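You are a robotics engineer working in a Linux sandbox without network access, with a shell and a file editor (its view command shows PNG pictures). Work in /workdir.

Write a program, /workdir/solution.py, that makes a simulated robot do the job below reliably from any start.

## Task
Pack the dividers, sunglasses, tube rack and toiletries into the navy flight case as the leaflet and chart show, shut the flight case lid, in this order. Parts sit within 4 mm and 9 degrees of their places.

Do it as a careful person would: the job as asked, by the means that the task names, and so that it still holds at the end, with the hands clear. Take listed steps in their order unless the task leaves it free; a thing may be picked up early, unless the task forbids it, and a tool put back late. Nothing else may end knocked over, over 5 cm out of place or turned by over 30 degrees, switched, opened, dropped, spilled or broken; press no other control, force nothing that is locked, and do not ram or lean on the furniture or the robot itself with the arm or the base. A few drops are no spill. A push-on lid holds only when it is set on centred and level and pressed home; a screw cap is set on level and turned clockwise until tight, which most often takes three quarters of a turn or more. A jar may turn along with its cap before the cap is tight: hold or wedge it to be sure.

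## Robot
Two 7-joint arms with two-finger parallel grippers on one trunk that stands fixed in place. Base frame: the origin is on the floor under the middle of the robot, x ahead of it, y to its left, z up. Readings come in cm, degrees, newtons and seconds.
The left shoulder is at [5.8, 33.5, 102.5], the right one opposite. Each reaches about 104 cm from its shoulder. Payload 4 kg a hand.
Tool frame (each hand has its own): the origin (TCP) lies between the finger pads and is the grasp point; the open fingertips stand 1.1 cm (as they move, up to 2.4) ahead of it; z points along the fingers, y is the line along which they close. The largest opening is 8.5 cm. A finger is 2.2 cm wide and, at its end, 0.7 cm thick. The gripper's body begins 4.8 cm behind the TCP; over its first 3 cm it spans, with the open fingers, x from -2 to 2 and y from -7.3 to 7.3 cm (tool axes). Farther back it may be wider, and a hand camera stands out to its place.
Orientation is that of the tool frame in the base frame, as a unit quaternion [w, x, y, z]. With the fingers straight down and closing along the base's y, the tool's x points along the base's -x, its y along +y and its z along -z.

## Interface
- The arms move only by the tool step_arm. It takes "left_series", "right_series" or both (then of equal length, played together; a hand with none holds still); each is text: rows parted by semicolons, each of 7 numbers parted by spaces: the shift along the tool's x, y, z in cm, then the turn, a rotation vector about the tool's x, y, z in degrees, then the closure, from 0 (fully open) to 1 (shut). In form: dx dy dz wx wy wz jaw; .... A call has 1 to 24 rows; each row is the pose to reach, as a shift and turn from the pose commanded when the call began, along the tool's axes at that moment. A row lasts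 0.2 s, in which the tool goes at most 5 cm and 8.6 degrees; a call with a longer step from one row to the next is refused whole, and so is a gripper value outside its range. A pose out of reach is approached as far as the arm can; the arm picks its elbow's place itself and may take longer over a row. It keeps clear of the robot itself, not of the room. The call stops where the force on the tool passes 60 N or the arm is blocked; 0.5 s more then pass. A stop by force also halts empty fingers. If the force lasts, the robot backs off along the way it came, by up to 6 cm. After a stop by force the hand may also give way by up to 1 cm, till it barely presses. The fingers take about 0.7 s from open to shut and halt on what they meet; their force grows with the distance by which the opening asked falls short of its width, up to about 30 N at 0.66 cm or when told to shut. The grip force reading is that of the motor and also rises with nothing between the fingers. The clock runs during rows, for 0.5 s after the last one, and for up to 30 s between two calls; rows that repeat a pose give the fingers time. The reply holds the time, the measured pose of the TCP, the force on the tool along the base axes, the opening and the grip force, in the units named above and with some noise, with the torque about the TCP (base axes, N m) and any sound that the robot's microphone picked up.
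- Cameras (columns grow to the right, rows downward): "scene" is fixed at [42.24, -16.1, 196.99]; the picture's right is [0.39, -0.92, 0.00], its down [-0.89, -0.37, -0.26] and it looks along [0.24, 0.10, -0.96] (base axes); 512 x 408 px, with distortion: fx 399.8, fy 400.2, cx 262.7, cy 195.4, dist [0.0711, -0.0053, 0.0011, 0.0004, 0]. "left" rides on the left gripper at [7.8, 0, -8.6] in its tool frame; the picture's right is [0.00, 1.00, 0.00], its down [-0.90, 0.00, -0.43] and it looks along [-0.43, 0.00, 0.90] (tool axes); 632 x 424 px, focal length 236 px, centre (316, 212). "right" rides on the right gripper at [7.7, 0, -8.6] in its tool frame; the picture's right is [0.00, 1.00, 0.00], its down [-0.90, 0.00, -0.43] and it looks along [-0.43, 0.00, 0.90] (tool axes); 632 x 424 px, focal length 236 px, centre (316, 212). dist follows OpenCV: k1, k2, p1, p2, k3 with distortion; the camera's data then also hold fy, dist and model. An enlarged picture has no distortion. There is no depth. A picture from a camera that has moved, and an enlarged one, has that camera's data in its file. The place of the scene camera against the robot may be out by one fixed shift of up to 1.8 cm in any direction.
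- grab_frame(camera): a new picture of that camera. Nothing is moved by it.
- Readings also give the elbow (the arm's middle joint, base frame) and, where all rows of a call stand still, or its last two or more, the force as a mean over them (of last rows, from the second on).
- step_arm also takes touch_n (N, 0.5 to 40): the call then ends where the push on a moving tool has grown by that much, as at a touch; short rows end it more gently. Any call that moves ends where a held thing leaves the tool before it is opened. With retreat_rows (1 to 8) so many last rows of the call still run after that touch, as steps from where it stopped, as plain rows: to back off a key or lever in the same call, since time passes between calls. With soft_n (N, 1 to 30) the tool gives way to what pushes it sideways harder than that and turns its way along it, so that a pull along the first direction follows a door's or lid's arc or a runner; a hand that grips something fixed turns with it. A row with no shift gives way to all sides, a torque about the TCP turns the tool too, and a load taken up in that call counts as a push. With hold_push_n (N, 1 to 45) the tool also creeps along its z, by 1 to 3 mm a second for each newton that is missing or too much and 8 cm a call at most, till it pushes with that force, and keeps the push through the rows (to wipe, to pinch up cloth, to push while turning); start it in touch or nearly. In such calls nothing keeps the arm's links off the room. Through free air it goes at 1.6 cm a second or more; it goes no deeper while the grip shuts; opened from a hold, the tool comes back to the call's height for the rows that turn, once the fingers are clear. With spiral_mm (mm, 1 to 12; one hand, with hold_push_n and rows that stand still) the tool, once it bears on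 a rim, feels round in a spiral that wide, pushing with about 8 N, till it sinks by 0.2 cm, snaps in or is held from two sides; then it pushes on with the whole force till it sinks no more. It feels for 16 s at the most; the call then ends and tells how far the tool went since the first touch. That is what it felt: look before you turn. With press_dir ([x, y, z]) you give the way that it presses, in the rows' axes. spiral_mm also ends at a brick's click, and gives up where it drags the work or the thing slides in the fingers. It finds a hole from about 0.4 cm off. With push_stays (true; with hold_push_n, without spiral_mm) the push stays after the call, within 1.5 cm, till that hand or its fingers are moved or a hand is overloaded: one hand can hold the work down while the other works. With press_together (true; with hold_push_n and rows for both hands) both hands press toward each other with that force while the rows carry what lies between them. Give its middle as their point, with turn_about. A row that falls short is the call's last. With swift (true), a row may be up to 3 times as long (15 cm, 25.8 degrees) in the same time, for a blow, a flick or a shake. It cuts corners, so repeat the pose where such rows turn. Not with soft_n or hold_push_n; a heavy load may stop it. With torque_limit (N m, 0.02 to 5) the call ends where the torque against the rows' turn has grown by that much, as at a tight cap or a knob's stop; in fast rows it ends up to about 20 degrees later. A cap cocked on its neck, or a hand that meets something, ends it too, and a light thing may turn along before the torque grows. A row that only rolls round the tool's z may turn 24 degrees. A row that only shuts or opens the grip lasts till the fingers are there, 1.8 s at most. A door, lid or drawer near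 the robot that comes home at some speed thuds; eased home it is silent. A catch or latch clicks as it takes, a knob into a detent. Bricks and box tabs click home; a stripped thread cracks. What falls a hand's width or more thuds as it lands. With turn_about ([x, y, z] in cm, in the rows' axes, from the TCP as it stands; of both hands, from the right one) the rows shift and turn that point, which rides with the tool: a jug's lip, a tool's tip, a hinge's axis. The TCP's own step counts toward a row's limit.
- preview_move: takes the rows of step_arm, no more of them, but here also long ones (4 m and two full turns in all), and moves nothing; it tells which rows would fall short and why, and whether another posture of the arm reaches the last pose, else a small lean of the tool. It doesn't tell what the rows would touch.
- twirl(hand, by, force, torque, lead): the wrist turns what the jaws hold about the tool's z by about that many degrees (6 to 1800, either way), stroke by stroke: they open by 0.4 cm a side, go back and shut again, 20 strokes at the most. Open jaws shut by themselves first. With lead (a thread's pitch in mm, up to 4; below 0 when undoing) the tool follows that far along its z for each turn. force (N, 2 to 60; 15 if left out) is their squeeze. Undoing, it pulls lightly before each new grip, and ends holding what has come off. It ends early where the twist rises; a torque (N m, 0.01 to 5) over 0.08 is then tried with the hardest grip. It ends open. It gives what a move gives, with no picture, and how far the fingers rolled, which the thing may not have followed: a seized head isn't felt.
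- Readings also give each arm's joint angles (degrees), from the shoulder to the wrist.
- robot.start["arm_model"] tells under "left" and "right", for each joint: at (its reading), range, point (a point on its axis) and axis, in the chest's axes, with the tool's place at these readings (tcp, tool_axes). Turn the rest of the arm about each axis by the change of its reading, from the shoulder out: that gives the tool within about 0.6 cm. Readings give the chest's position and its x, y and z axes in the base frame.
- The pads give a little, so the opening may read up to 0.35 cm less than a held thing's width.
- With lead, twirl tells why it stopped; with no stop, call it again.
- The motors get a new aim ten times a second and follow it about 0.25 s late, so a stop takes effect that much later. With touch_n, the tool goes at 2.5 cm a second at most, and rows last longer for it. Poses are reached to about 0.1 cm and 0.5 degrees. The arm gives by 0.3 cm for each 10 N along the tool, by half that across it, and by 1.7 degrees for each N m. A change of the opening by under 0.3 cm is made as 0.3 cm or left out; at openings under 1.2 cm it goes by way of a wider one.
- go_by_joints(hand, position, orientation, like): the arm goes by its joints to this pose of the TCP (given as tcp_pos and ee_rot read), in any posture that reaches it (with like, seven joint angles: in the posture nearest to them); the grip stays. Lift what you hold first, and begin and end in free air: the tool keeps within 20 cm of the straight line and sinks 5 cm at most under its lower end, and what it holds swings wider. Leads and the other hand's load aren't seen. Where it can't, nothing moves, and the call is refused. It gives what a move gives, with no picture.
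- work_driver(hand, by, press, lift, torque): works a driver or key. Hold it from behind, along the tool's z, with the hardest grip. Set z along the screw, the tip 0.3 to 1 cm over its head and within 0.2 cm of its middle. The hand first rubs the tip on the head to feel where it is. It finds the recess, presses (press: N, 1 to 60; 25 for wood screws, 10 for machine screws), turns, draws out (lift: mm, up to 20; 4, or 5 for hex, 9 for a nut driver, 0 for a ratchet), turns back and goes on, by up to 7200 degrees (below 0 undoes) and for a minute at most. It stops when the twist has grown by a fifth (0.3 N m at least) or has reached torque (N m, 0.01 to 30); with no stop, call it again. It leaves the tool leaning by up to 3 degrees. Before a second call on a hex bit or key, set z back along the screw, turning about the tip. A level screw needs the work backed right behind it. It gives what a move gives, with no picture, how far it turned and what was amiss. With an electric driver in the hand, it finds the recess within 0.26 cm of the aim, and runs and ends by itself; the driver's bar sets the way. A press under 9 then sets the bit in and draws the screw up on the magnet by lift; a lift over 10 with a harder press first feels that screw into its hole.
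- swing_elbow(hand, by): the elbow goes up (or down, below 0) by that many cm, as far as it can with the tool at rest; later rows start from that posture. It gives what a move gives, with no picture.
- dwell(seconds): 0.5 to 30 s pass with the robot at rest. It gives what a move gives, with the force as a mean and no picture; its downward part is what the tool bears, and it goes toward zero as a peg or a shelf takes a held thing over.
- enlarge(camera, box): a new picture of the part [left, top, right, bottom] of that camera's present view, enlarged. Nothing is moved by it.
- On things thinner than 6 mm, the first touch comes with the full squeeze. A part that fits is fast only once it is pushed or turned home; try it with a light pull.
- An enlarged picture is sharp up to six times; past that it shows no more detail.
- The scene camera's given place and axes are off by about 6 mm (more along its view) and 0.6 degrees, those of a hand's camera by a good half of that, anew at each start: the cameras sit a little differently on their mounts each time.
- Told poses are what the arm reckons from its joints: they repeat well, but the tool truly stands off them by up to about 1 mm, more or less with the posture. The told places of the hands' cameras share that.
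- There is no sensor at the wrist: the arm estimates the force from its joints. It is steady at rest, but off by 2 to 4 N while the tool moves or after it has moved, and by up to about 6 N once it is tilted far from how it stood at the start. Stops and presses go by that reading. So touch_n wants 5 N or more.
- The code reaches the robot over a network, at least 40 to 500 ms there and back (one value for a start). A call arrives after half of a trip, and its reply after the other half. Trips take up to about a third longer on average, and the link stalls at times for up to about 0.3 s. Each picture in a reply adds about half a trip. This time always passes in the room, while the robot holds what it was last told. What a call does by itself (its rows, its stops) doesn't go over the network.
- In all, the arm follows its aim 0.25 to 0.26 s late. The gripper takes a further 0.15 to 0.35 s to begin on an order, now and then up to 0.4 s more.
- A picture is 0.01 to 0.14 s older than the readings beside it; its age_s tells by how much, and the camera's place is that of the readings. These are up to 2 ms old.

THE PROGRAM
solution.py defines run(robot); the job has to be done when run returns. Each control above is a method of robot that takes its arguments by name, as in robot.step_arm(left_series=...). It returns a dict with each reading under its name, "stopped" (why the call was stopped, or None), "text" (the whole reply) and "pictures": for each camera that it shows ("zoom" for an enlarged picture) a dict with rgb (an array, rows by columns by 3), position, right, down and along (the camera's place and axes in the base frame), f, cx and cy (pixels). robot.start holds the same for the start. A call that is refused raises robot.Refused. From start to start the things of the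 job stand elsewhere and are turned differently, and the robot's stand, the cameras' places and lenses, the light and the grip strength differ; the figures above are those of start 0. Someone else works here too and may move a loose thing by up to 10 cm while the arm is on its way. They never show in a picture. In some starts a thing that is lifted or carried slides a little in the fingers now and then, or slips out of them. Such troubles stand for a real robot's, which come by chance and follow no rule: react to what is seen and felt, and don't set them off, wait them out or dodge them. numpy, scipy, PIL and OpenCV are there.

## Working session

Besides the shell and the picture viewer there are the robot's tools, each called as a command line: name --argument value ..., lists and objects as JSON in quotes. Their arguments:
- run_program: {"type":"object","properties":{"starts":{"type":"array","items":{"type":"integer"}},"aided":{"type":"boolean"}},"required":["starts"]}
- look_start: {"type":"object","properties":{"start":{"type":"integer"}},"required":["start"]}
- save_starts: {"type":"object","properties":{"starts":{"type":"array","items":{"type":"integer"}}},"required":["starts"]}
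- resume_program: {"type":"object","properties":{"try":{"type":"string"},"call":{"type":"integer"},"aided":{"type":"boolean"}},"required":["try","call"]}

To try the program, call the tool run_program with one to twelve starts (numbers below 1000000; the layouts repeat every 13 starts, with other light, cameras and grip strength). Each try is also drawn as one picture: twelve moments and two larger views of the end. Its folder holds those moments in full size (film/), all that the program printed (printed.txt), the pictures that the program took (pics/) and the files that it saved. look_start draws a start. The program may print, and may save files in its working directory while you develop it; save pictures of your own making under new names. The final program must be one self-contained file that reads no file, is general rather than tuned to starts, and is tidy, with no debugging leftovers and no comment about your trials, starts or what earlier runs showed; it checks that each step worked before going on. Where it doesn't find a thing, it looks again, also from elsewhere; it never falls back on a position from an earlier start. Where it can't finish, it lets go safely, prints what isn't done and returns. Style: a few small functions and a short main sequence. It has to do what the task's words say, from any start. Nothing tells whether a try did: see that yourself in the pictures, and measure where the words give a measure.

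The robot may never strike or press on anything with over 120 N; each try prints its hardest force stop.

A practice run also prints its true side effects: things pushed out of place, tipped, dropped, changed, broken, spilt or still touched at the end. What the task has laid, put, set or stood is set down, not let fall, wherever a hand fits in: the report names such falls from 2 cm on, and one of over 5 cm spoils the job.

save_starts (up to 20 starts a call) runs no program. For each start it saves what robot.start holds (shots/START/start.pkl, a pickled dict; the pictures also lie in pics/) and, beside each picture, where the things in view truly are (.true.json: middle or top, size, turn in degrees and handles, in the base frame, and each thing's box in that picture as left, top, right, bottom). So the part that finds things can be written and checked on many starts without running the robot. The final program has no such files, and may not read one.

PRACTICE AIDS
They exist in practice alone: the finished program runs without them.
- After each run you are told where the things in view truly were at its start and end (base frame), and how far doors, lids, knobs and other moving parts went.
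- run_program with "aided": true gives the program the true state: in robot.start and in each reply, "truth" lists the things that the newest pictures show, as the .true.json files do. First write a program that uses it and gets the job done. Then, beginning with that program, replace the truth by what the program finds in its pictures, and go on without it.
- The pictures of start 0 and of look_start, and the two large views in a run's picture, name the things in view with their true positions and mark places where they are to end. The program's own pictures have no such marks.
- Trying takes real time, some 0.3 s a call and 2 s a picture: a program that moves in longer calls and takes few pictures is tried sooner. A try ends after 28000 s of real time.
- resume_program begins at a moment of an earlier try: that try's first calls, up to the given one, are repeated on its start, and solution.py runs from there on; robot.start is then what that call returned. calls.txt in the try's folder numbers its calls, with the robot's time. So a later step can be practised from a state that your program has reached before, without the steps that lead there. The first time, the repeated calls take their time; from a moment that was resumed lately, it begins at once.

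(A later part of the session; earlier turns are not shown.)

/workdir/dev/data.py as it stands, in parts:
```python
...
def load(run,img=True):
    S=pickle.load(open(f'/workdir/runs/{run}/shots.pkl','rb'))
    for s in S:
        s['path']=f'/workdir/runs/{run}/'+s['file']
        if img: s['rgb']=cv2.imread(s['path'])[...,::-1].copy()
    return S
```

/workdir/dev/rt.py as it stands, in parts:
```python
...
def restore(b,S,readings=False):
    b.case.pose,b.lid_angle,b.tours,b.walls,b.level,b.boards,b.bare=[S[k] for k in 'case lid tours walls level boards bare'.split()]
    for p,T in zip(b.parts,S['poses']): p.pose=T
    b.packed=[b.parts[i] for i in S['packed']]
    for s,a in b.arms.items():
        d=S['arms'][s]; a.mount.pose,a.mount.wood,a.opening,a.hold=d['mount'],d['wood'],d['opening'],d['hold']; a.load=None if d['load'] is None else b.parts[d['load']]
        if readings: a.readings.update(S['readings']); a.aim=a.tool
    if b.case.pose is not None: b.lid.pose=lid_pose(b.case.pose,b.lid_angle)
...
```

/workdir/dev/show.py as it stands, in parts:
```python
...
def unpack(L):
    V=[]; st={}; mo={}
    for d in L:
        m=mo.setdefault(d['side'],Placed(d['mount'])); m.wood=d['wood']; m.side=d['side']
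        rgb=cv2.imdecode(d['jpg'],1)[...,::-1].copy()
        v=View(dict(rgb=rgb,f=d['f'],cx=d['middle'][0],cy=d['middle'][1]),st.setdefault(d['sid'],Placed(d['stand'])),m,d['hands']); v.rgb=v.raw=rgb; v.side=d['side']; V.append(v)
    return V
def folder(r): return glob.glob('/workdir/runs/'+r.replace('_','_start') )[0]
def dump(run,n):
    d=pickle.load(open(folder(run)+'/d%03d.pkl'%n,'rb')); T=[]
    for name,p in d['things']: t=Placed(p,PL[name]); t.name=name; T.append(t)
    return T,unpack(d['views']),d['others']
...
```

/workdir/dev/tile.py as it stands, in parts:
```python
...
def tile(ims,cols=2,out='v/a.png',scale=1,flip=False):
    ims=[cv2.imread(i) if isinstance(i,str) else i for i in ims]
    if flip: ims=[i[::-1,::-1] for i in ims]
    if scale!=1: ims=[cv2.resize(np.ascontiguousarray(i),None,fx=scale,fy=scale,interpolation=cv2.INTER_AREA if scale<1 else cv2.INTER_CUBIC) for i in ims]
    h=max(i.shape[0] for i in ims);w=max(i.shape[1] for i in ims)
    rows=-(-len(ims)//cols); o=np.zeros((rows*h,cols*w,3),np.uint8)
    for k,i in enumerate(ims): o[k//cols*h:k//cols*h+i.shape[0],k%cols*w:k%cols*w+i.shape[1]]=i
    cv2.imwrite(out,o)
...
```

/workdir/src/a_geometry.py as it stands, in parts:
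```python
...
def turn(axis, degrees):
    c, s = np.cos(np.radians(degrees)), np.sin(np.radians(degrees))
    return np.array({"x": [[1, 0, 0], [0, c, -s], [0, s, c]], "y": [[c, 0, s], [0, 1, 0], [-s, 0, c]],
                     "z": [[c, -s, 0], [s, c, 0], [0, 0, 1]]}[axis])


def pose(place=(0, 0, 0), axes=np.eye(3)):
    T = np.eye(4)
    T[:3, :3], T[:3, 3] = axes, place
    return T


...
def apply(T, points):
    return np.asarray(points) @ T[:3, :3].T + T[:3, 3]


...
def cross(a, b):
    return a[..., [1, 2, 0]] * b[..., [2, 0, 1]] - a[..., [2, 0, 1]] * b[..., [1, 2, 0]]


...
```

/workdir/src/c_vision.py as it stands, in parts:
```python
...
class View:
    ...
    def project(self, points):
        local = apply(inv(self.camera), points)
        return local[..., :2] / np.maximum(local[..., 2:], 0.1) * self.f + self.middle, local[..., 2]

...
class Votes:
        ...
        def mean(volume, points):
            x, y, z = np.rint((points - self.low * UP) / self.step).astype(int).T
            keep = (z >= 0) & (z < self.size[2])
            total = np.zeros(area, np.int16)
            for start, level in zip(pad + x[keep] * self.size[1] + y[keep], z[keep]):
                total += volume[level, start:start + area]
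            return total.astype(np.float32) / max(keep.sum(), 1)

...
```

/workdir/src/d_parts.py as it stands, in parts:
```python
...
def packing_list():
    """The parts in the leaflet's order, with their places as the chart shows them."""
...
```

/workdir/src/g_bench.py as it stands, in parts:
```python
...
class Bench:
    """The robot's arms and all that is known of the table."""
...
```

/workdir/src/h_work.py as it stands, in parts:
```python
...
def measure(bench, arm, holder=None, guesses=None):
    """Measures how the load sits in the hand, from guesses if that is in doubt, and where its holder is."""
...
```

View /workdir/v/a.png

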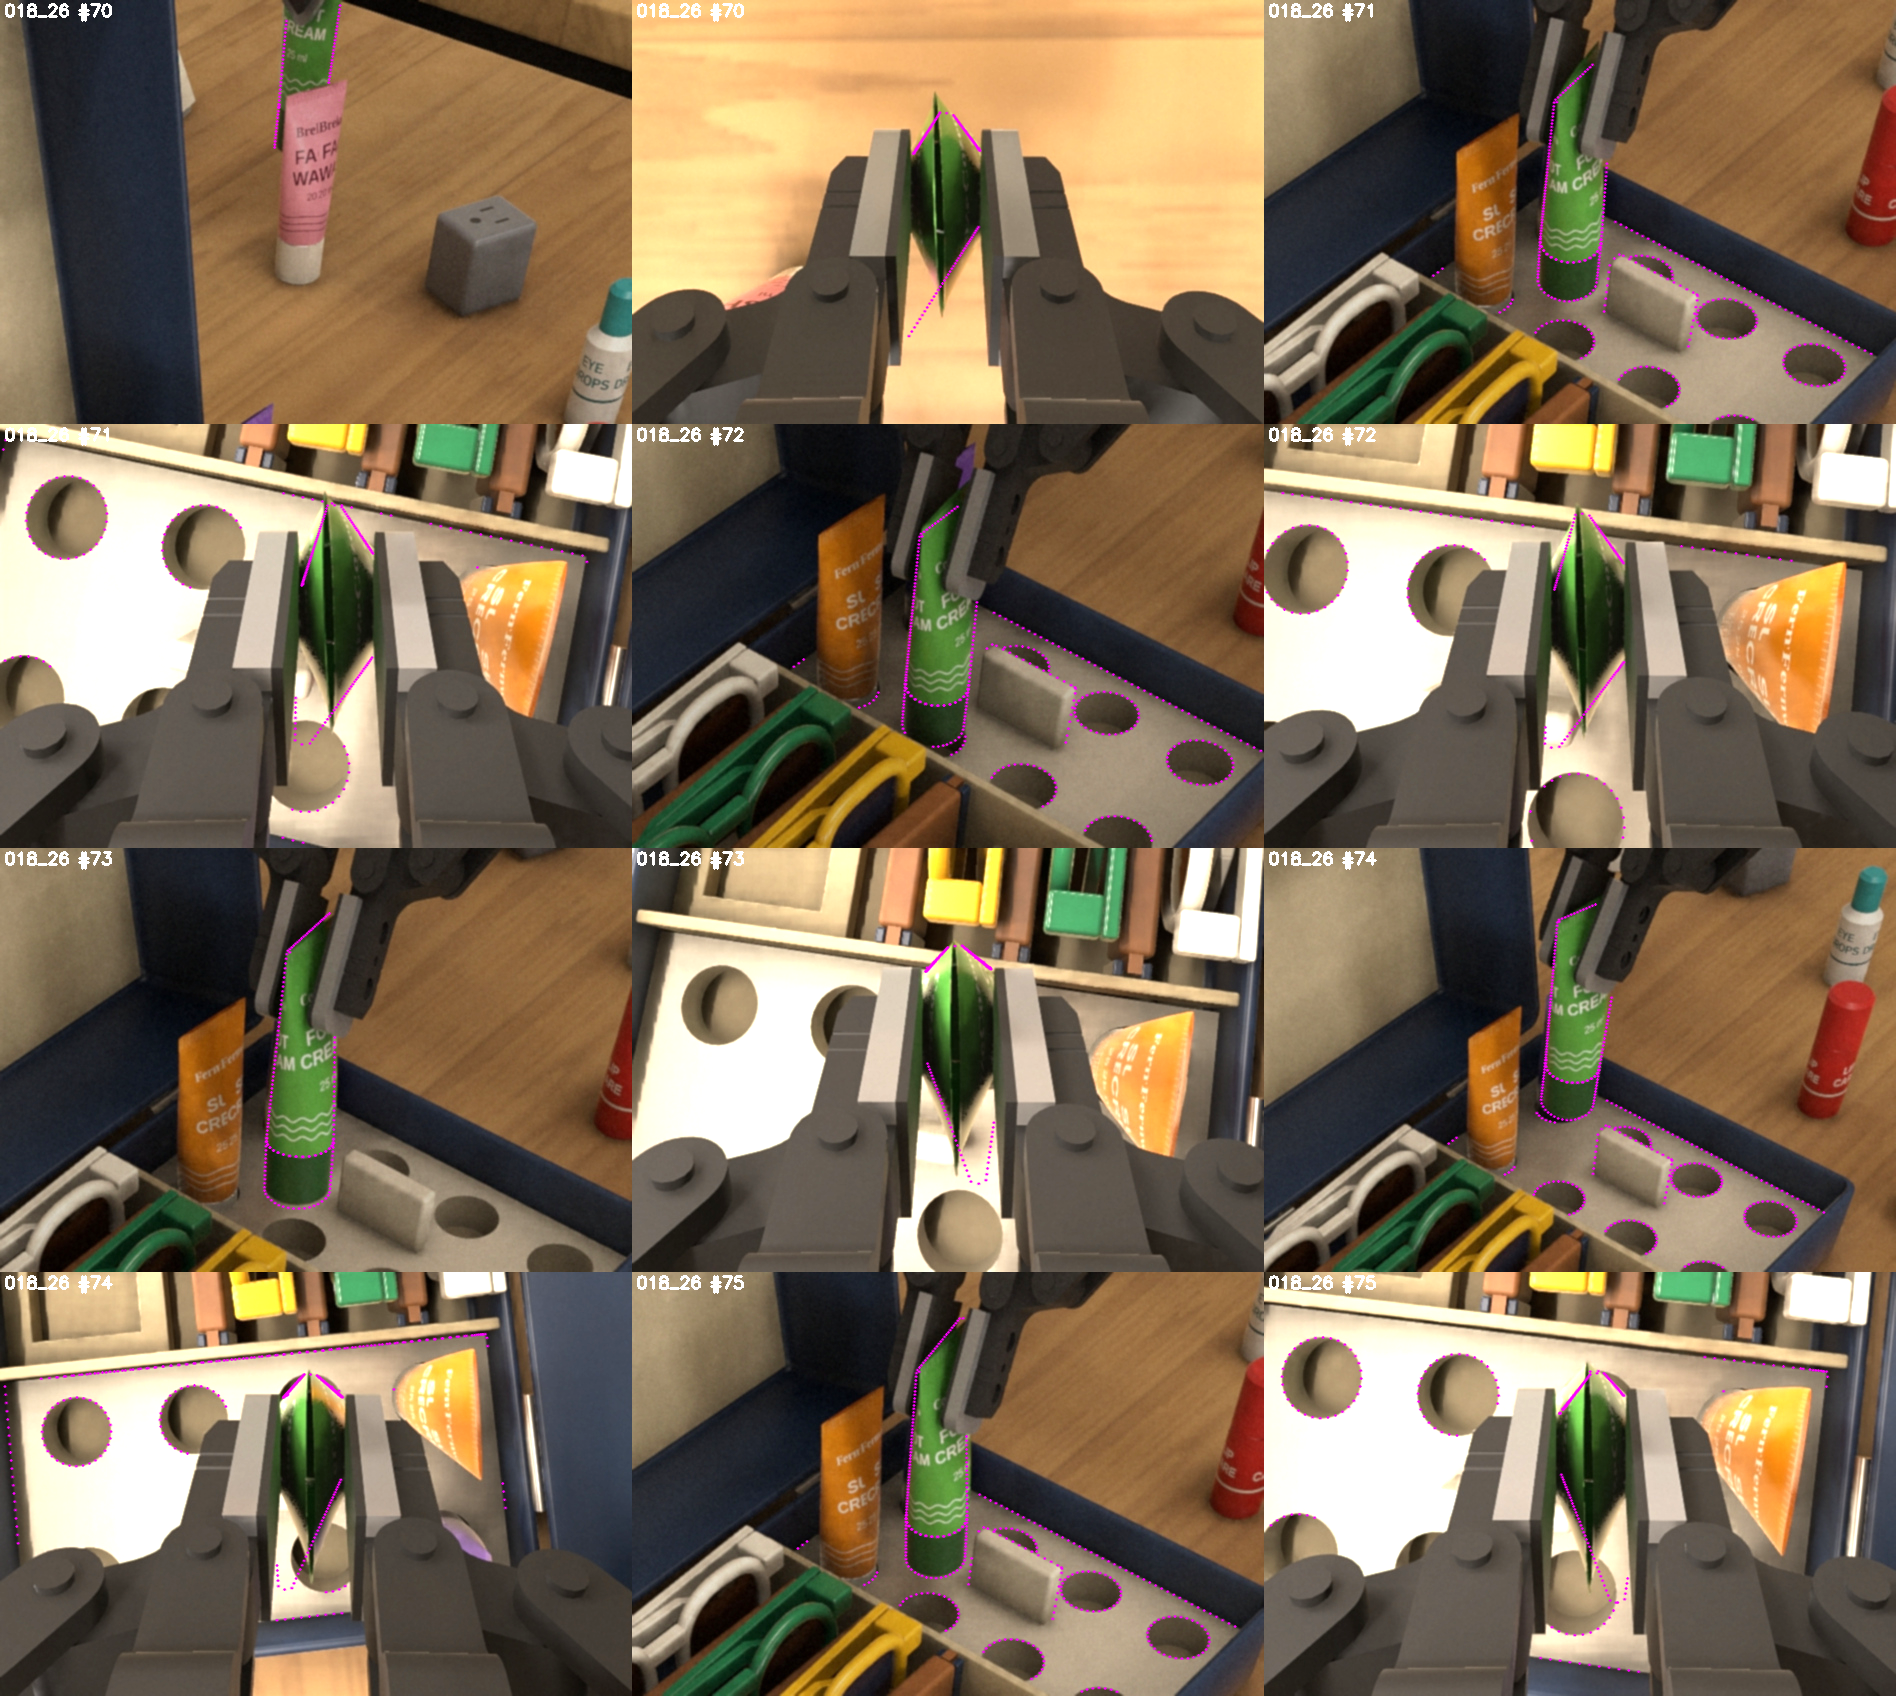

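```bash
cd /workdir; grep -v "^   route\|review" runs/018_start27/log.txt | cut -c1-135 | sed -e 's/stopped in row/row/; s/the force on the tool changed.*/F/' | awk '/tube rack/{f=1} f' | head -n 215
```

```text
tube rack right at [74.66 -7.   75.87] grip [-0.22  0.    4.53] 0.72 0 t8 h-1 r-2 cost 0.19 4.2
  confirm 0.89 [0.07 0.1 ] #46@800
  gripped 0.8 of 0.72 28.7 [ 1.3 -1.8 -1.1]
  measure [0.92] hold [-0.    0.    0.04  0.02 -0.32 -0.15] #47@811
  put t8 h0 r0 ease -0.0 gap 1.99
  measure [0.88 0.7 ] hold [-0.    0.   -0.    0.14  0.14 -0.05] holder [ 0.06 -0.   -0.12 -0.05] #48@818
  measure [0.88 0.7 ] hold [-0.   -0.   -0.   -0.12 -0.08  0.04] holder [-0.02  0.04  0.1   0.03] #49@821
  down [ 0.02 -0.03 -0.08] [ 1.2 -0.9 -0.9]
  measure [0.87 0.72] hold [ 0.    0.01  0.01 -0.18  0.01 -0.05] holder [ 0.04 -0.05 -0.02 -0.05] #50@830
  confirm 0.84 [0.05 0.03] #51@836
  is off by [0.08 0.02]
sun cream right at [ 81.36 -15.91  78.22] grip [-0.   -0.63  6.44] 2.9 1.0 t25 h12 r11 cost 0.26 6.4
  confirm 0.52 [0.19 2.43] #52@844
  gripped 3.16 of 2.9 28.4 [ 2.3 -3.3 -0.6]
  measure [0.47] hold [-0.07 -0.07  0.06 -2.42 -0.51  8.44] #53@855
  put t25 h5 r9 ease -0.0 gap 0.57
   search 0.34 [-0.09  0.14 -0.13 -2.14 -0.5   3.43]
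  measure [0.38 0.83] hold [ 0.01  0.03  0.03 -1.42  0.02  3.65] holder [ 0.04  0.07 -0.04  0.09] #54@860
  measure [0.38 0.79] hold [-0.01  0.    0.03  0.07 -0.12 -0.04] holder [-0.01 -0.06 -0.05 -0.06] #55@863
  down [ 0.01  0.05 -0.06] [ 3.9 -1.7  0.2]
  confirm 0.34 [0.25 9.18] #56@874
  is off by [0.26 9.08]
sun cream left at [74.84  9.52 78.52] grip [-0.89  0.    8.37] 1.2 0 t33 h-81 r-80 cost 0.47 3.5
  confirm 0.33 [0.37 2.63] #57@896
  gripped 1.4 of 1.2 29.0 [ 1.6 -1.2 -1.3]
  measure [0.48] hold [ 0.26  0.01  0.06 -0.29  2.47 -1.29] #58@907
  put t32 h-89 r-91 ease 0.0 gap 1.91
  measure [0.46 0.77] hold [-0.18  0.06  0.13 -0.85  0.29  0.75] holder [-0.24 -0.01  0.12 -0.06] #59@910
  measure [0.46 0.78] hold [-0.    0.03  0.04 -0.26  0.2  -0.08] holder [ 0.03 -0.   -0.    0.12] #60@913
  down [ 0.04  0.02 -0.18] [ 2.1 -2.6 -0.3]
  confirm 0.31 [0.45 1.25] #61@924
  is off by [0.58 1.04]
sun cream left at [74.79  9.95 78.42] grip [-0.89  0.    8.37] 1.2 0 t35 h-90 r-91 cost 0.53 3.5
  confirm 0.4 [0.35 1.44] #62@928
  gripped 1.44 of 1.2 29.5 [ 1.7 -1.5 -1.7]
  measure [0.47] hold [ 0.23  0.16  0.04 -1.97  0.38 -2.32] #63@939
  put t34 h-86 r-92 ease -0.0 gap 2.2
  measure [0.46 0.79] hold [-0.12  0.09  0.   -0.54  0.    0.44] holder [-0.02 -0.06  0.01 -0.17] #64@941
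  measure [0.44 0.79] hold [-0.02 -0.02 -0.03  0.04  0.07  0.08] holder [-0.07 -0.01 -0.02 -0.02] #65@944
  down [ 0.04  0.02 -0.22] [ 2.  -2.9 -1.2]
  confirm 0.29 [0.32 0.7 ] #66@955
  is off by [0.48 0.83]
sun cream left at [74.7   9.74 78.47] grip [-0.89  0.    8.37] 1.2 0 t34 h-88 r-90 cost 0.54 3.5
  confirm 0.38 [0.22 2.15] #67@959
  gripped 1.44 of 1.2 28.9 [ 1.4 -1.3 -0.8]
  measure [0.48] hold [ 0.36  0.21 -0.11 -1.82  1.15 -2.32] #68@970
  put t33 h-86 r-92 ease 0.0 gap 2.17
  measure [0.44 0.79] hold [-0.14  0.05  0.17 -0.44 -0.05  0.11] holder [-0.02 -0.02  0.05  0.14] #69@972
  measure [0.46 0.79] hold [-0.   -0.02 -0.   -0.03  0.03  0.09] holder [-0.02 -0.05  0.01 -0.01] #70@975
  down [ 0.03  0.05 -0.22] [ 3.2 -1.2 -1.4]
  confirm 0.32 [0.16 1.24] #71@986
  is off by [0.3  0.96]
night cream right at [ 75.2  -20.36  77.85] grip [1.27 0.   7.39] 1.2 0 t55 h50 r-128 cost 1.25 3.5
  confirm 0.62 [0.14 1.16] #72@1008
  gripped 1.6 of 1.2 28.0 [ 2.1 -3.7 -1.4]
  measure [0.56] hold [-0.01  0.03 -0.03  9.08 -1.62  7.2 ] #73@1019
  put t53 h11 r-167 stage [54.18 -4.17 81.26] gap 2.3
  measure [0.58] hold [ 0.05 -0.02 -0.02 -0.51  1.62 -1.04] #74@1031
  measure [0.59] hold [ 0.03 -0.02 -0.02  0.01  0.31 -0.31] #75@1034
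  down [ 0.07 -0.01  0.04] [ 1.9 -4.7  3.3]
  confirm 0.64 [0.15 9.19] #76@1044
night cream left at [55.19 -3.96 78.08] grip [-0.65  0.    7.9 ] 1.2 0 t25 h8 r9 cost 0.25 4.7
  confirm 0.52 [0.1  4.52] #77@1083
  gripped 1.32 of 1.2 29.3 [0.8 0.8 0.7]
  measure [0.62] hold [ 0.12 -0.16  0.16  4.75  0.25 -2.32] #78@1094
  put t25 h-11 r-2 stage [54.41 -3.64 81.86] gap 2.3
  measure [0.65] hold [ 0.02 -0.13 -0.18  1.59 -0.36  0.  ] #79@1097
  measure [0.62] hold [ 0.04  0.1   0.02 -0.59  0.16 -0.4 ] #80@1100
   stop row 7 (left hand): F
  down [ 0.04 -0.03  0.24] [ 0.   0.5 -2.3]
  confirm 0.58 [0.15 3.76] #81@1110
night cream left at [55.22 -4.04 78.01] grip [-0.65  0.    7.9 ] 1.2 0 t25 h-3 r-4 cost 0.26 4.7
  confirm 0.55 [0.02 1.53] #82@1114
  gripped 1.4 of 1.2 28.7 [1.4 0.3 0.5]
  measure [0.61] hold [-0.05 -0.13 -0.07  4.14 -0.41 -2.17] #83@1125
  put t25 h-9 r-2 stage [54.57 -3.7  81.71] gap 2.3
  measure [0.61] hold [ 0.02 -0.01 -0.01  0.5   0.09 -0.59] #84@1128
  measure [0.61] hold [ 0.06  0.09  0.01 -0.6   0.29 -0.01] #85@1130
  down [ 0.05 -0.08  0.13] [0.6 1.2 3.5]
  confirm 0.58 [0.07 2.23] #86@1140
night cream left at [55.21 -4.04 78.  ] grip [-0.65  0.    7.9 ] 1.2 0 t25 h-1 r-2 cost 0.26 4.7
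  confirm 0.55 [0.02 2.41] #87@1144
  gripped 1.4 of 1.2 29.0 [ 0.6 -0.1 -1.1]
  measure [0.55] hold [ 0.07  0.01 -0.09 -1.66 -0.19  4.02] #88@1155
  put t25 h-86 r-85 ease 0.0 gap 0.51
  measure [0.52 0.76] hold [  0.04  -0.06   0.02   9.69   0.42 -12.22] holder [-0.31 -0.14  0.07 -0.02] #89@1169
  put t25 h-18 r-9 stage [54.54 -3.41 81.64] gap 2.3
  measure [0.59] hold [ 0.02 -0.02 -0.1  -3.57 -0.2   5.02] #90@1183
  measure [0.62] hold [ 0.    0.07  0.06 -0.59  0.1  -0.24] #91@1186
   stop row 7 (left hand): F
  down [0.07 0.02 0.21] [ 0.1  0.5 -1.2]
  confirm 0.58 [0.14 2.51] #92@1196
night cream left at [55.28 -3.98 77.98] grip [-0.65  0.    7.9 ] 1.2 0 t25 h-2 r-2 cost 0.26 4.7
  confirm 0.57 [0.07 1.46] #93@1200
  gripped 1.4 of 1.2 28.9 [ 0.7  0.4 -2.4]
  measure [0.61] hold [ 0.09 -0.13 -0.13  4.23 -0.25 -2.18] #94@1211
  put t25 h-9 r-2 stage [54.49 -3.69 81.61] gap 2.3
  measure [0.61] hold [-0.03 -0.04 -0.01  1.65 -0.12 -1.82] #95@1213
  measure [0.6] hold [ 0.06  0.09  0.05 -0.49  0.41 -0.2 ] #96@1216
  down [ 0.02 -0.01  0.17] [0.  1.6 4.3]
  confirm 0.59 [0.09 3.96] #97@1226
night cream left at [55.2  -3.99 78.  ] grip [-0.65  0.    7.9 ] 1.2 0 t25 h-3 r-4 cost 0.26 4.7
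  confirm 0.57 [0.02 2.82] #98@1231
  gripped 1.4 of 1.2 28.8 [ 0.4  0.3 -1.8]
  measure [0.58] hold [ 0.01 -0.05 -0.01  3.46 -0.24 -2.46] #99@1242
  put t25 h-98 r-92 ease 0.0 gap 0.75
  measure [0.49 0.78] hold [-0.11 -0.14  0.08  4.8  -0.23 -5.09] holder [0.01 0.02 0.   0.05] #100@1256
  put t26 h-18 r-8 stage [54.56 -3.48 81.86] gap 2.3
  measure [0.59] hold [ 0.1   0.07 -0.15 -2.54  0.17  2.54] #101@1270
  measure [0.62] hold [ 0.    0.08  0.09 -0.42  0.01 -0.07] #102@1273
   stop row 7 (left hand): F
  down [-0.01  0.02  0.08] [ 0.7  1.1 -0.3]
  confirm 0.57 [0.04 4.6 ] #103@1283
Looking again: the night cream does not come to sit in its place.
refine 0.63 [67.96 14.88 73.88]
lid 0.52 99.85 #105@1429
missing []
night cream left at [55.18 -4.06 77.91] grip [-0.65  0.    7.9 ] 1.2 0 t25 h-8 r-8 cost 0.25 4.7
  confirm 0.57 [0.07 2.44] #106@1450
  gripped 1.44 of 1.2 29.0 [ 0.1  0.6 -1.9]
  measure [0.62] hold [ 0.04 -0.17 -0.09  4.21 -0.11 -1.84] #107@1461
  put t25 h-9 r-2 stage [66.53 -6.92 81.68] gap 2.3
  measure [0.57] hold [-0.01 -0.06 -0.08 -0.22  0.19 -0.75] #108@1465
  measure [0.6] hold [ 0.07  0.12  0.01 -0.21  0.01  0.  ] #109@1468
  down [ 0.06 -0.07  0.07] [0.7 0.6 1.2]
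  confirm 0.53 [0.03 0.22] #110@1477
night cream left at [67.24 -7.25 77.99] grip [-0.65  0.    7.9 ] 1.2 0 t25 h0 r0 cost 0.25 4.7
  confirm 0.53 [0.12 2.85] #111@1482
  gripped 1.48 of 1.2 28.3 [ 0.6  1.2 -2.3]
  measure [0.54] hold [ 0.01 -0.03 -0.15  2.28 -0.1  -1.34] #112@1492
  put t25 h-95 r-91 ease -0.0 gap 0.6
  measure [0.46 0.81] hold [ 0.1   0.03  0.05  5.92  0.8  -7.34] holder [-0.18  0.02 -0.07  0.16] #113@1505
  put t25 h-19 r-9 stage [66.64 -6.57 81.63] gap 2.3
  measure [0.53] hold [-0.07 -0.03 -0.14 -5.15 -0.79  5.97] #114@1520
  put t25 h-96 r-92 ease -0.0 gap 0.51
  measure [0.51 0.78] hold [ 0.07  0.05  0.09  1.84  0.36 -1.72] holder [-0.1  -0.13  0.04 -0.23] #115@1532
  measure [0.41 0.77] hold [-0.02 -0.04  0.06  0.08  0.28  0.03] holder [0.09 0.08 0.03 0.01] #116@1535
  down [-0.03 -0.03 -0.04] [ 1.  -1.9  0.8]
  confirm 0.5 [ 0.09 10.24] #117@1548
  is off by [0.08 9.93]
night cream left at [74.42  4.01 78.5 ] grip [-0.65  0.    7.9 ] 1.2 0 t26 h-99 r-99 cost 2.84 3.5
  confirm 0.43 [0.1  1.02] #118@1552
  gripped 1.44 of 1.2 29.2 [ 1.9 -1.1 -1. ]
  measure [0.44] hold [-0.19 -0.25 -0.08  9.16 -0.92 -9.58] #119@1563
  put t26 h-20 r-10 stage [66.64 -6.75 81.78] gap 2.3
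  measure [0.57] hold [ 0.12  0.28 -0.08 -4.56  0.8   2.29] #120@1577
  measure [0.58] hold [ 0.03  0.01  0.03 -0.17  0.01  0.32] #121@1580
  down [-0.05 -0.02  0.03] [-0.3 -0.1  1.9]
  confirm 0.56 [0.03 1.03] #122@1590
night cream left at [67.15 -7.24 77.93] grip [-0.65  0.    7.9 ] 1.2 0 t25 h0 r-1 cost 0.25 4.7
  confirm 0.53 [0.08 1.97] #123@1594
  gripped 1.44 of 1.2 28.9 [0.2 0.5 0.2]
  measure [0.6] hold [ 0.03 -0.03 -0.05  2.71  0.31 -1.67] #124@1605
  put t24 h-96 r-91 ease -0.0 gap 0.71
  measure [0.45 0.83] hold [-0.2  -0.11  0.09  4.65 -0.98 -5.27] holder [-0.11  0.12 -0.    0.36] #125@1618
  put t26 h-16 r-7 stage [66.61 -6.73 81.87] gap 2.3
  measure [0.54] hold [ 0.2   0.09 -0.21 -3.8   0.78  3.81] #126@1631
  measure [0.61] hold [ 0.02  0.06  0.08 -0.58  0.18  0.17] #127@1634
  down [ 0.02 -0.01  0.02] [ 0.4 -0.1  1.4]
  confirm 0.52 [0.08 0.93] #128@1644
night cream left at [67.14 -7.24 77.94] grip [-0.43  0.    7.99] 1.2 0 t16 h0 r0 cost 0.1 4.7
  confirm 0.54 [0.03 2.07] #129@1649
  gripped 1.4 of 1.2 28.6 [ 0.5 -0.6 -0.5]
  measure [0.6] hold [-0.02 -0.   -0.03  1.86  0.04  0.26] #130@1659
  put t16 h-6 r0 stage [66.8  -6.94 81.84] gap 2.3
  measure [0.59] hold [ 0.03 -0.01  0.01  0.4   0.8  -1.02] #131@1662
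  measure [0.58] hold [ 0.02 -0.   -0.03 -0.06 -0.03 -0.03] #132@1665
  down [ 0.04 -0.05  0.07] [1.2 0.2 1.4]
  confirm 0.5 [0.09 1.16] #133@1675
night cream left at [67.28 -7.29 77.92] grip [-0.65  0.    7.9 ] 1.2 0 t24 h0 r0 cost 0.23 4.7
  confirm 0.53 [0.11 1.53] #134@1680
  gripped 1.48 of 1.2 28.4 [ 1.6  0.2 -1.9]
  measure [0.55] hold [-0.07 -0.2  -0.03  2.73 -0.02 -0.39] #135@1691
  put t25 h-96 r-90 ease 0.0 gap 0.7
  measure [0.46 0.83] hold [-0.22 -0.22  0.05  4.69 -1.09 -2.69] holder [ 0.12  0.08 -0.   -0.28] #136@1704
  measure [0.42 0.83] hold [-0.13 -0.08 -0.02  0.57 -0.62  0.62] holder [-0.01 -0.05  0.01 -0.  ] #137@1707
  down [-0.56  0.1   1.4 ] [ 2.6 -1.9 -0.5]
  spiral [-0.21  0.04  0.93]
  CAUGHT [-0.21  0.04  0.93  1.03 -2.37  1.35]
   search 0.4 [ 6.04  0.08 -0.38  4.   52.84  8.6 ]
  measure [0.35] hold [ 6.18  0.21 -0.42  3.38 53.88  8.72] #138@1721
  put t29 h-70 r87 ease 0.0 gap 0.31
  measure [0.42 0.15] hold [ 0.44  0.43 -0.12 -9.57 13.39  3.66] holder [-0.05 -0.24 -0.14 -0.7 ] #139@1738
Looking again: the place for the night cream is not where it was.
   stop row 16 (left hand): F
   stop row 6 (left hand): F
refine 0.24 [68.22 14.37 73.91]
refine 0.61 [68.1  12.56 73.87]
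lid 0.53 99.38 #141@1904
missing []
night cream left at [67.26 -6.94 77.98] grip [-0.65  0.    7.9 ] 1.2 0 t19 h-68 r-90 cost 0.15 4.7
  confirm 0.62 [0.37 8.23] #142@1920
night cream left at [67.47 -6.64 78.06] grip [-0.65  0.    7.9 ] 1.2 0 t24 h-85 r-88 cost 0.23 4.7
  confirm 0.53 [0.02 0.65] #143@1924
  gripped 1.36 of 1.2 28.7 [ 1.9 -1.8 -0.9]
  measure [0.49] hold [ 0.01  0.08  0.07  1.31  0.77 -0.95] #144@1935
  put t24 h-96 r-94 ease 0.0 gap 0.75
  measure [0.43 0.8 ] hold [-0.66 -0.59  0.23  9.45 -2.9  -7.29] holder [-0.22  0.12  0.03  0.47] #145@1940
  put t28 h-23 r-8 stage [ 75.89 -10.69  82.3 ] gap 2.3
  measure [0.62] hold [ 0.74  0.64 -0.33 -8.86  3.2   4.57] #146@1951
  put t24 h-97 r-97 ease 0.0 gap 0.58
  measure [0.48 0.82] hold [-0.06 -0.1   0.12  6.21 -0.34 -5.37] holder [-0.04 -0.08 -0.   -0.34] #147@1962
  put t24 h-19 r-9 stage [ 75.83 -10.54  81.83] gap 2.3
  measure [0.61] hold [ 0.03  0.09 -0.07 -6.51  0.32  6.09] #148@1974
  put t24 h-97 r-96 ease 0.0 gap 0.75
  measure [0.44 0.81] hold [-0.79 -0.63  0.27  8.77 -3.92 -3.79] holder [0.04 0.09 0.01 0.  ] #149@1985
  put t29 h-22 r-7 stage [ 75.86 -10.66  82.34] gap 2.3
  measure [0.62] hold [ 0.78  0.6  -0.15 -7.97  5.12  3.81] #150@1998
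Looking again: the night cream cannot be set down in its place.
   stop row 14 (left hand): F
   stop row 7 (left hand): F
refine 0.62 [68.07 12.53 73.9 ]
lid 0.57 99.46 #152@2155
missing []
night cream left at [ 76.47 -11.43  77.89] grip [-0.65  0.    7.9 ] 1.2 0 t25 h-11 r-10 cost 0.25 4.7
```

```bash
cd /workdir/dev; export OMP_NUM_THREADS=1 OPENBLAS_NUM_THREADS=1; python show.py 018_27 136 137 138 139 66 61
```

```text
(no output)
```

View /workdir/v/a.png

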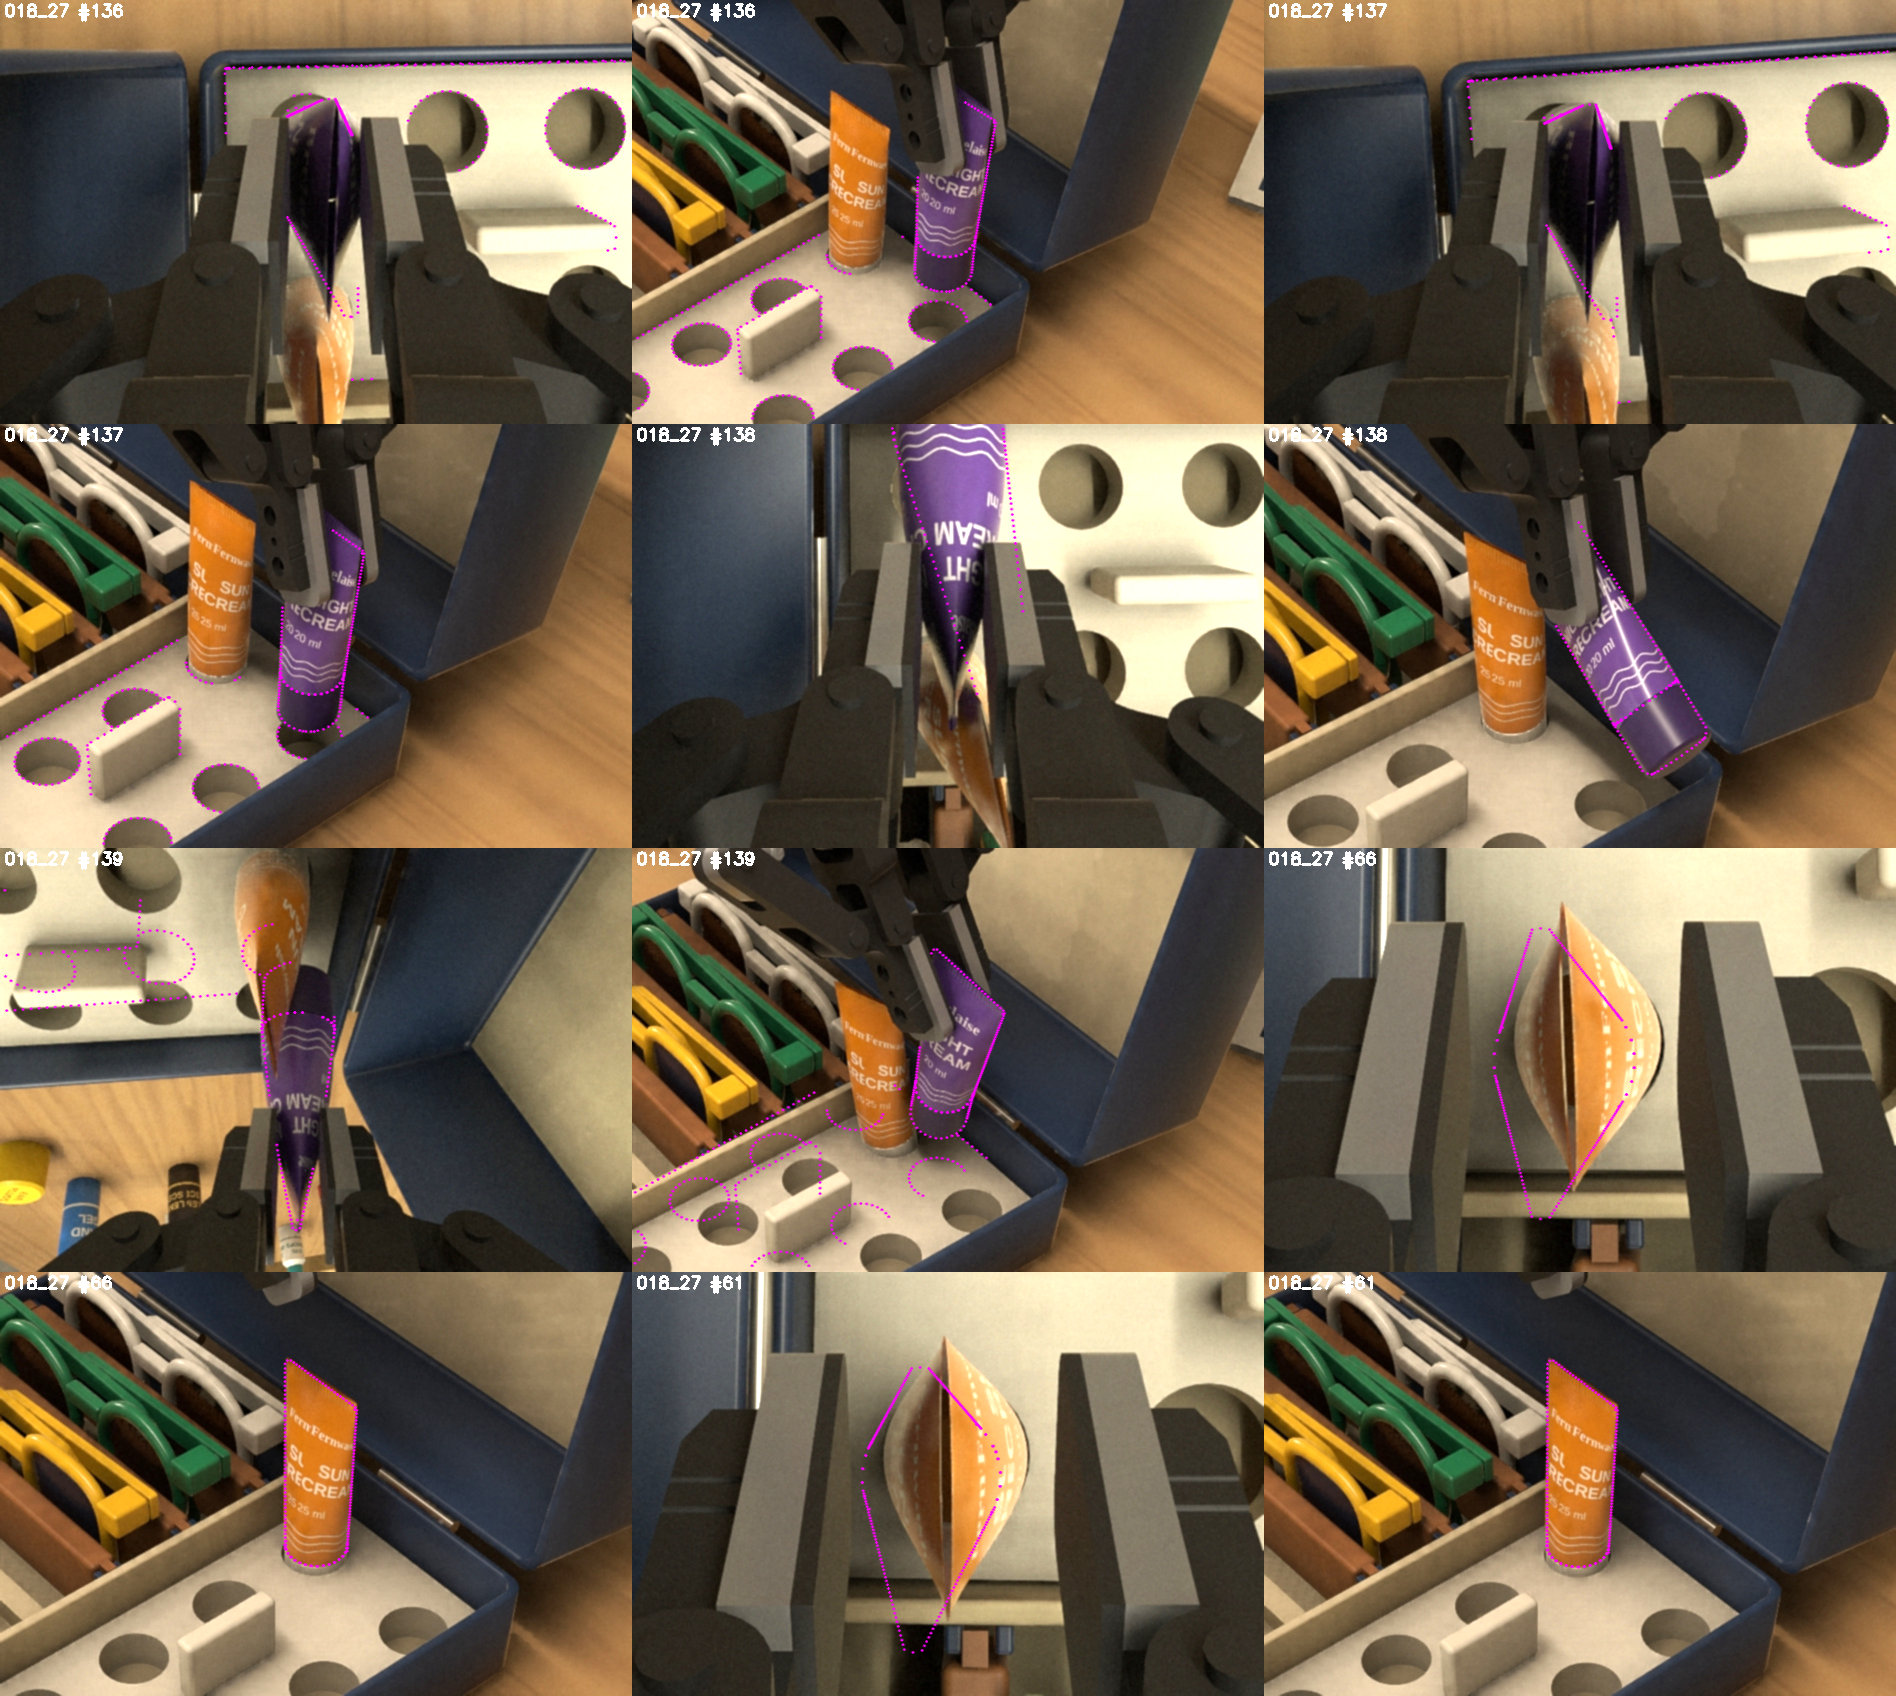

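```bash
cd /workdir; rm -rf src_old5; cp -r src src_old5; cd dev; cat ed.py; cat off.py | head -40; cat > t_tube.py <<'EOF'
"""re-measures tubes in dumps; prints hold against square"""
from show import *
import rt,sys
class R:
    start={}
def bench_for(d):
    R.start=d['state']['readings']; b=Bench(R); rt.restore(b,d['state'],True); return b
def relink(b,V):
    for v in V: v.mount=b.arms[v.side].mount
    return V
def dumps(run,tag,kind=None):
    for f in sorted(glob.glob(folder(run)+'/d*.pkl')):
        d=pickle.load(open(f,'rb'))
        if d['tag']==tag and (kind is None or next(p for p in PLIST if p.name==d['things'][0][0]).kind in kind): yield int(f[-7:-4]),d
PLIST=packing_list()
if __name__=='__main__':
  import h_work
  h_work.note=lambda *a:0
  out=[]
  for run in sys.argv[1:]:
    for n,d in dumps(run,'measure',['tube']):
        b=bench_for(d); V=relink(b,unpack(d['views'])); arm=next(a for a in b.arms.values() if a.load); part=arm.load
        if arm.width>2: continue
        b.look=lambda p:V
        old=inv(arm.tool)@part.pose
        def desc(H):
            x=H[:3,0]*np.sign(H[:3,0]@np.cross([0,1,0],H[:3,2]))
            top=apply(H,[0,0,part.shape.corners[:,2].max()-1.6])
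            return np.r_[np.degrees(np.arcsin(x[1])),np.degrees(np.arcsin(H[1,2])),top,np.degrees(np.arctan2(H[0,2],-H[2,2])),H[:3,3]]
        # square start
        H=arm.hold; D=desc(H); top=part.shape.corners[:,2].max()-1.6
        ax=turn('y',-D[5])@np.diag([1,-1,-1.]); arm.hold=pose(D[2:5]*[1,0,1]-ax[:,2]*top,ax)
        holder=b.holder(part) if len(d['things'])>1 else None
        try: measure(b,arm,holder,[arm.hold])
        except Trouble as e: print(e)
        new=desc(arm.hold); out.append(np.r_[desc(old),new])
        if '-v' in os.environ.get('V',''): print(run,n,part.name[:5],arm.side[0],len(V),'old',desc(old)[:6].round(1),'new',new[:6].round(2),new[6:].round(2))
  o=np.array(out); print(len(o),'old rms twist,lean,y',np.sqrt((o[:,[0,1,3]]**2).mean(0)),'new',np.sqrt((o[:,[9,10,12]]**2).mean(0)))
EOF
export OMP_NUM_THREADS=1 OPENBLAS_NUM_THREADS=1; time python t_tube.py 018_26 018_27
```

```text
def sub(f,*pairs):
    f=f if f.startswith('/') else '/workdir/src/'+f
    s=open(f).read()
    for a,b in pairs:
        assert s.count(a)==1,(f,a,s.count(a)); s=s.replace(a,b)
    open(f,'w').write(s)
def cut(f,a,b):
    s=open('/workdir/src/'+f).read(); i=s.index(a); return s[i:s.index(b,i)] if b else s[i:]
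"""offline helpers"""
from viz import *; from truth import *; sys.path.insert(0,'/workdir/src')
from f_plan import *
NONE=np.zeros((0,5,3))
def views_of(run):
    S=load(run); M={s:Placed(CAMERA.copy()) for s in SIDES}; V=[]
    for s in S:
        r=s['reading'];sd=s['side']
        if s['name']=='full':
            w=round(r[sd+'_width'],2); st=Placed(pose(r[sd+'_tcp_pos'],rot_of(r[sd+'_ee_rot']))); st.width=w; st.told=st.pose
            cam=pose(s['position'],Rot.from_matrix(np.stack([s['right'],s['down'],s['along']],1)).as_matrix()); st.toldcam=cam
        v=View(s,st,M[sd],moved(st.pose,hand_body(w)[:12])); v.name=s['name']; v.side=sd; v.raw=s['rgb']; V.append(v)
    for sd in SIDES: M[sd].wood=wood_shade([v for v in V if v.side==sd and v.name=='tile'])
    return V,M
def draw(things,v,others=NONE,k=1,crop=None):
    im=np.clip(v.raw[...,::-1]*1.25,0,255).astype(np.uint8); o=np.zeros(2)
    if crop:
        t=things[0]; c,z=v.project(apply(t.pose,t.shape.centre)); h=max(8,int(t.shape.radius*1.2*v.f/z)); o=np.round(c-h); k=crop/2/h
        im=cv2.warpAffine(im,np.array([[k,0,-k*o[0]+k/2-.5],[0,k,-k*o[1]+k/2-.5]]),(crop,crop),flags=cv2.INTER_CUBIC)
    elif k!=1: im=cv2.resize(im,None,fx=k,fy=k,interpolation=cv2.INTER_CUBIC)
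    for t in things:
        i,_=showing(t,v,np.concatenate([others]+[x.body for x in things if x is not t])); q,_=v.project(apply(t.pose,t.shape.points[i]))
        for p in (q-o)*k-.5: cv2.circle(im,(int(p[0]*16),int(p[1]*16)),12,(255,0,255),-1,cv2.LINE_AA,4)
    return im

SH={'divider':divider_shape(),'white':sunglasses_shape('white',.8),'green':sunglasses_shape('green',.98),'yellow':sunglasses_shape('yellow',.665),'rack':rack_shape(),
 'sun':tube_shape('orange','white',8.7),'night':tube_shape('purple','plum',8.1),'foot':tube_shape('leaf','moss',8.7),'face':tube_shape('pink','white',8.1),
 'gel':bottle_shape('blue','white',5.8,.9,7.4),'perfume':bottle_shape('black','gold',4.5,1.2,7.2),'lip':bottle_shape('red','red',3.5,1.2,6.4),'eye':bottle_shape('white','teal',4.12,.78,6.),
 'mint':pot_shape('steel','mint',2.,2.6),'ear':pot_shape('yellow','yellow',1.6,3.),'plug':plug_shape(),'case':case_shape(),'lid':lid_shape()}
def true_pose(t):
    R=turn('z',t['yaw']+(90 if t['short']=='rack' else 0)); return pose(np.array(t['centre'])-[0,0,t['size'][2]/2],R)
def eul(T): return np.r_[T[:3,3],Rot.from_matrix(T[:3,:3]).as_euler('xyz',degrees=True)]
def load_gt(k):
    g=pickle.load(open('/workdir/dev/gt.pkl','rb'))[k]; V,M=views_of(RUNS[k])
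    for s in M: M[s].pose=g['mounts'][s]
    for v,p in zip(V,g['stands']): v.stand.pose=p
    P=[]
    for n,T in g['parts']: p=Placed(T,SH[n]); p.name=n; P.append(p)
    C=Placed(g['case'],SH['case']); L=Placed(lid_pose(C.pose,100),SH['lid']); C.name='case'; L.name='lid'
    return V,M,P,C,LTraceback (most recent call last):
  File "/workdir/dev/t_tube.py", line 22, in <module>
    b=bench_for(d); V=relink(b,unpack(d['views'])); arm=next(a for a in b.arms.values() if a.load); part=arm.load
  File "/workdir/dev/t_tube.py", line 7, in bench_for
    R.start=d['state']['readings']; b=Bench(R); rt.restore(b,d['state'],True); return b
                                      ^^^^^
NameError: name 'Bench' is not defined

real	0m0.801s
user	0m0.725s
sys	0m0.060s
```

```bash
cd /workdir/dev; sed -i 's/^import rt,sys/import rt,sys\nfrom h_work import */' t_tube.py; export OMP_NUM_THREADS=1 OPENBLAS_NUM_THREADS=1; time python t_tube.py 018_26 018_27
python - <<'EOF'
from show import *
# close-ups of tubes along axis, raw
ims=[]
for run,n in (('018_27',66),('018_26',70),('018_27',137),('018_27',129)):
    T,V,O=dump(run,n)
    v=min(V,key=lambda v:v.project(T[0].pose[:3,3])[1])
    top=apply(T[0].pose,[0,0,8.3]); c,z=v.project(top); h=int(2.6*v.f/z); k=300/h; o=c-h
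    ims.append(cv2.warpAffine(np.clip(v.raw[...,::-1]*1.3,0,255).astype(np.uint8),np.array([[k,0,-k*o[0]],[0,k,-k*o[1]]]),(600,600),flags=cv2.INTER_CUBIC)); print(z,v.f,k*v.f/z)
tile(ims,2,'/workdir/v/a.png',1)
EOF
```

```text
the place for the night cream is not where it was
131 old rms twist,lean,y [5.95 2.78 0.21] new [5.35 2.53 0.2 ]
17.84770587224655 1415.8 115.52435225864933
10.9588780142617 673.3 115.9222099960706
11.047764471312107 690.7 115.77673269514975
17.15819308704539 1415.8 115.67455530260384
real	0m30.304s
user	0m29.632s
sys	0m0.576s
```

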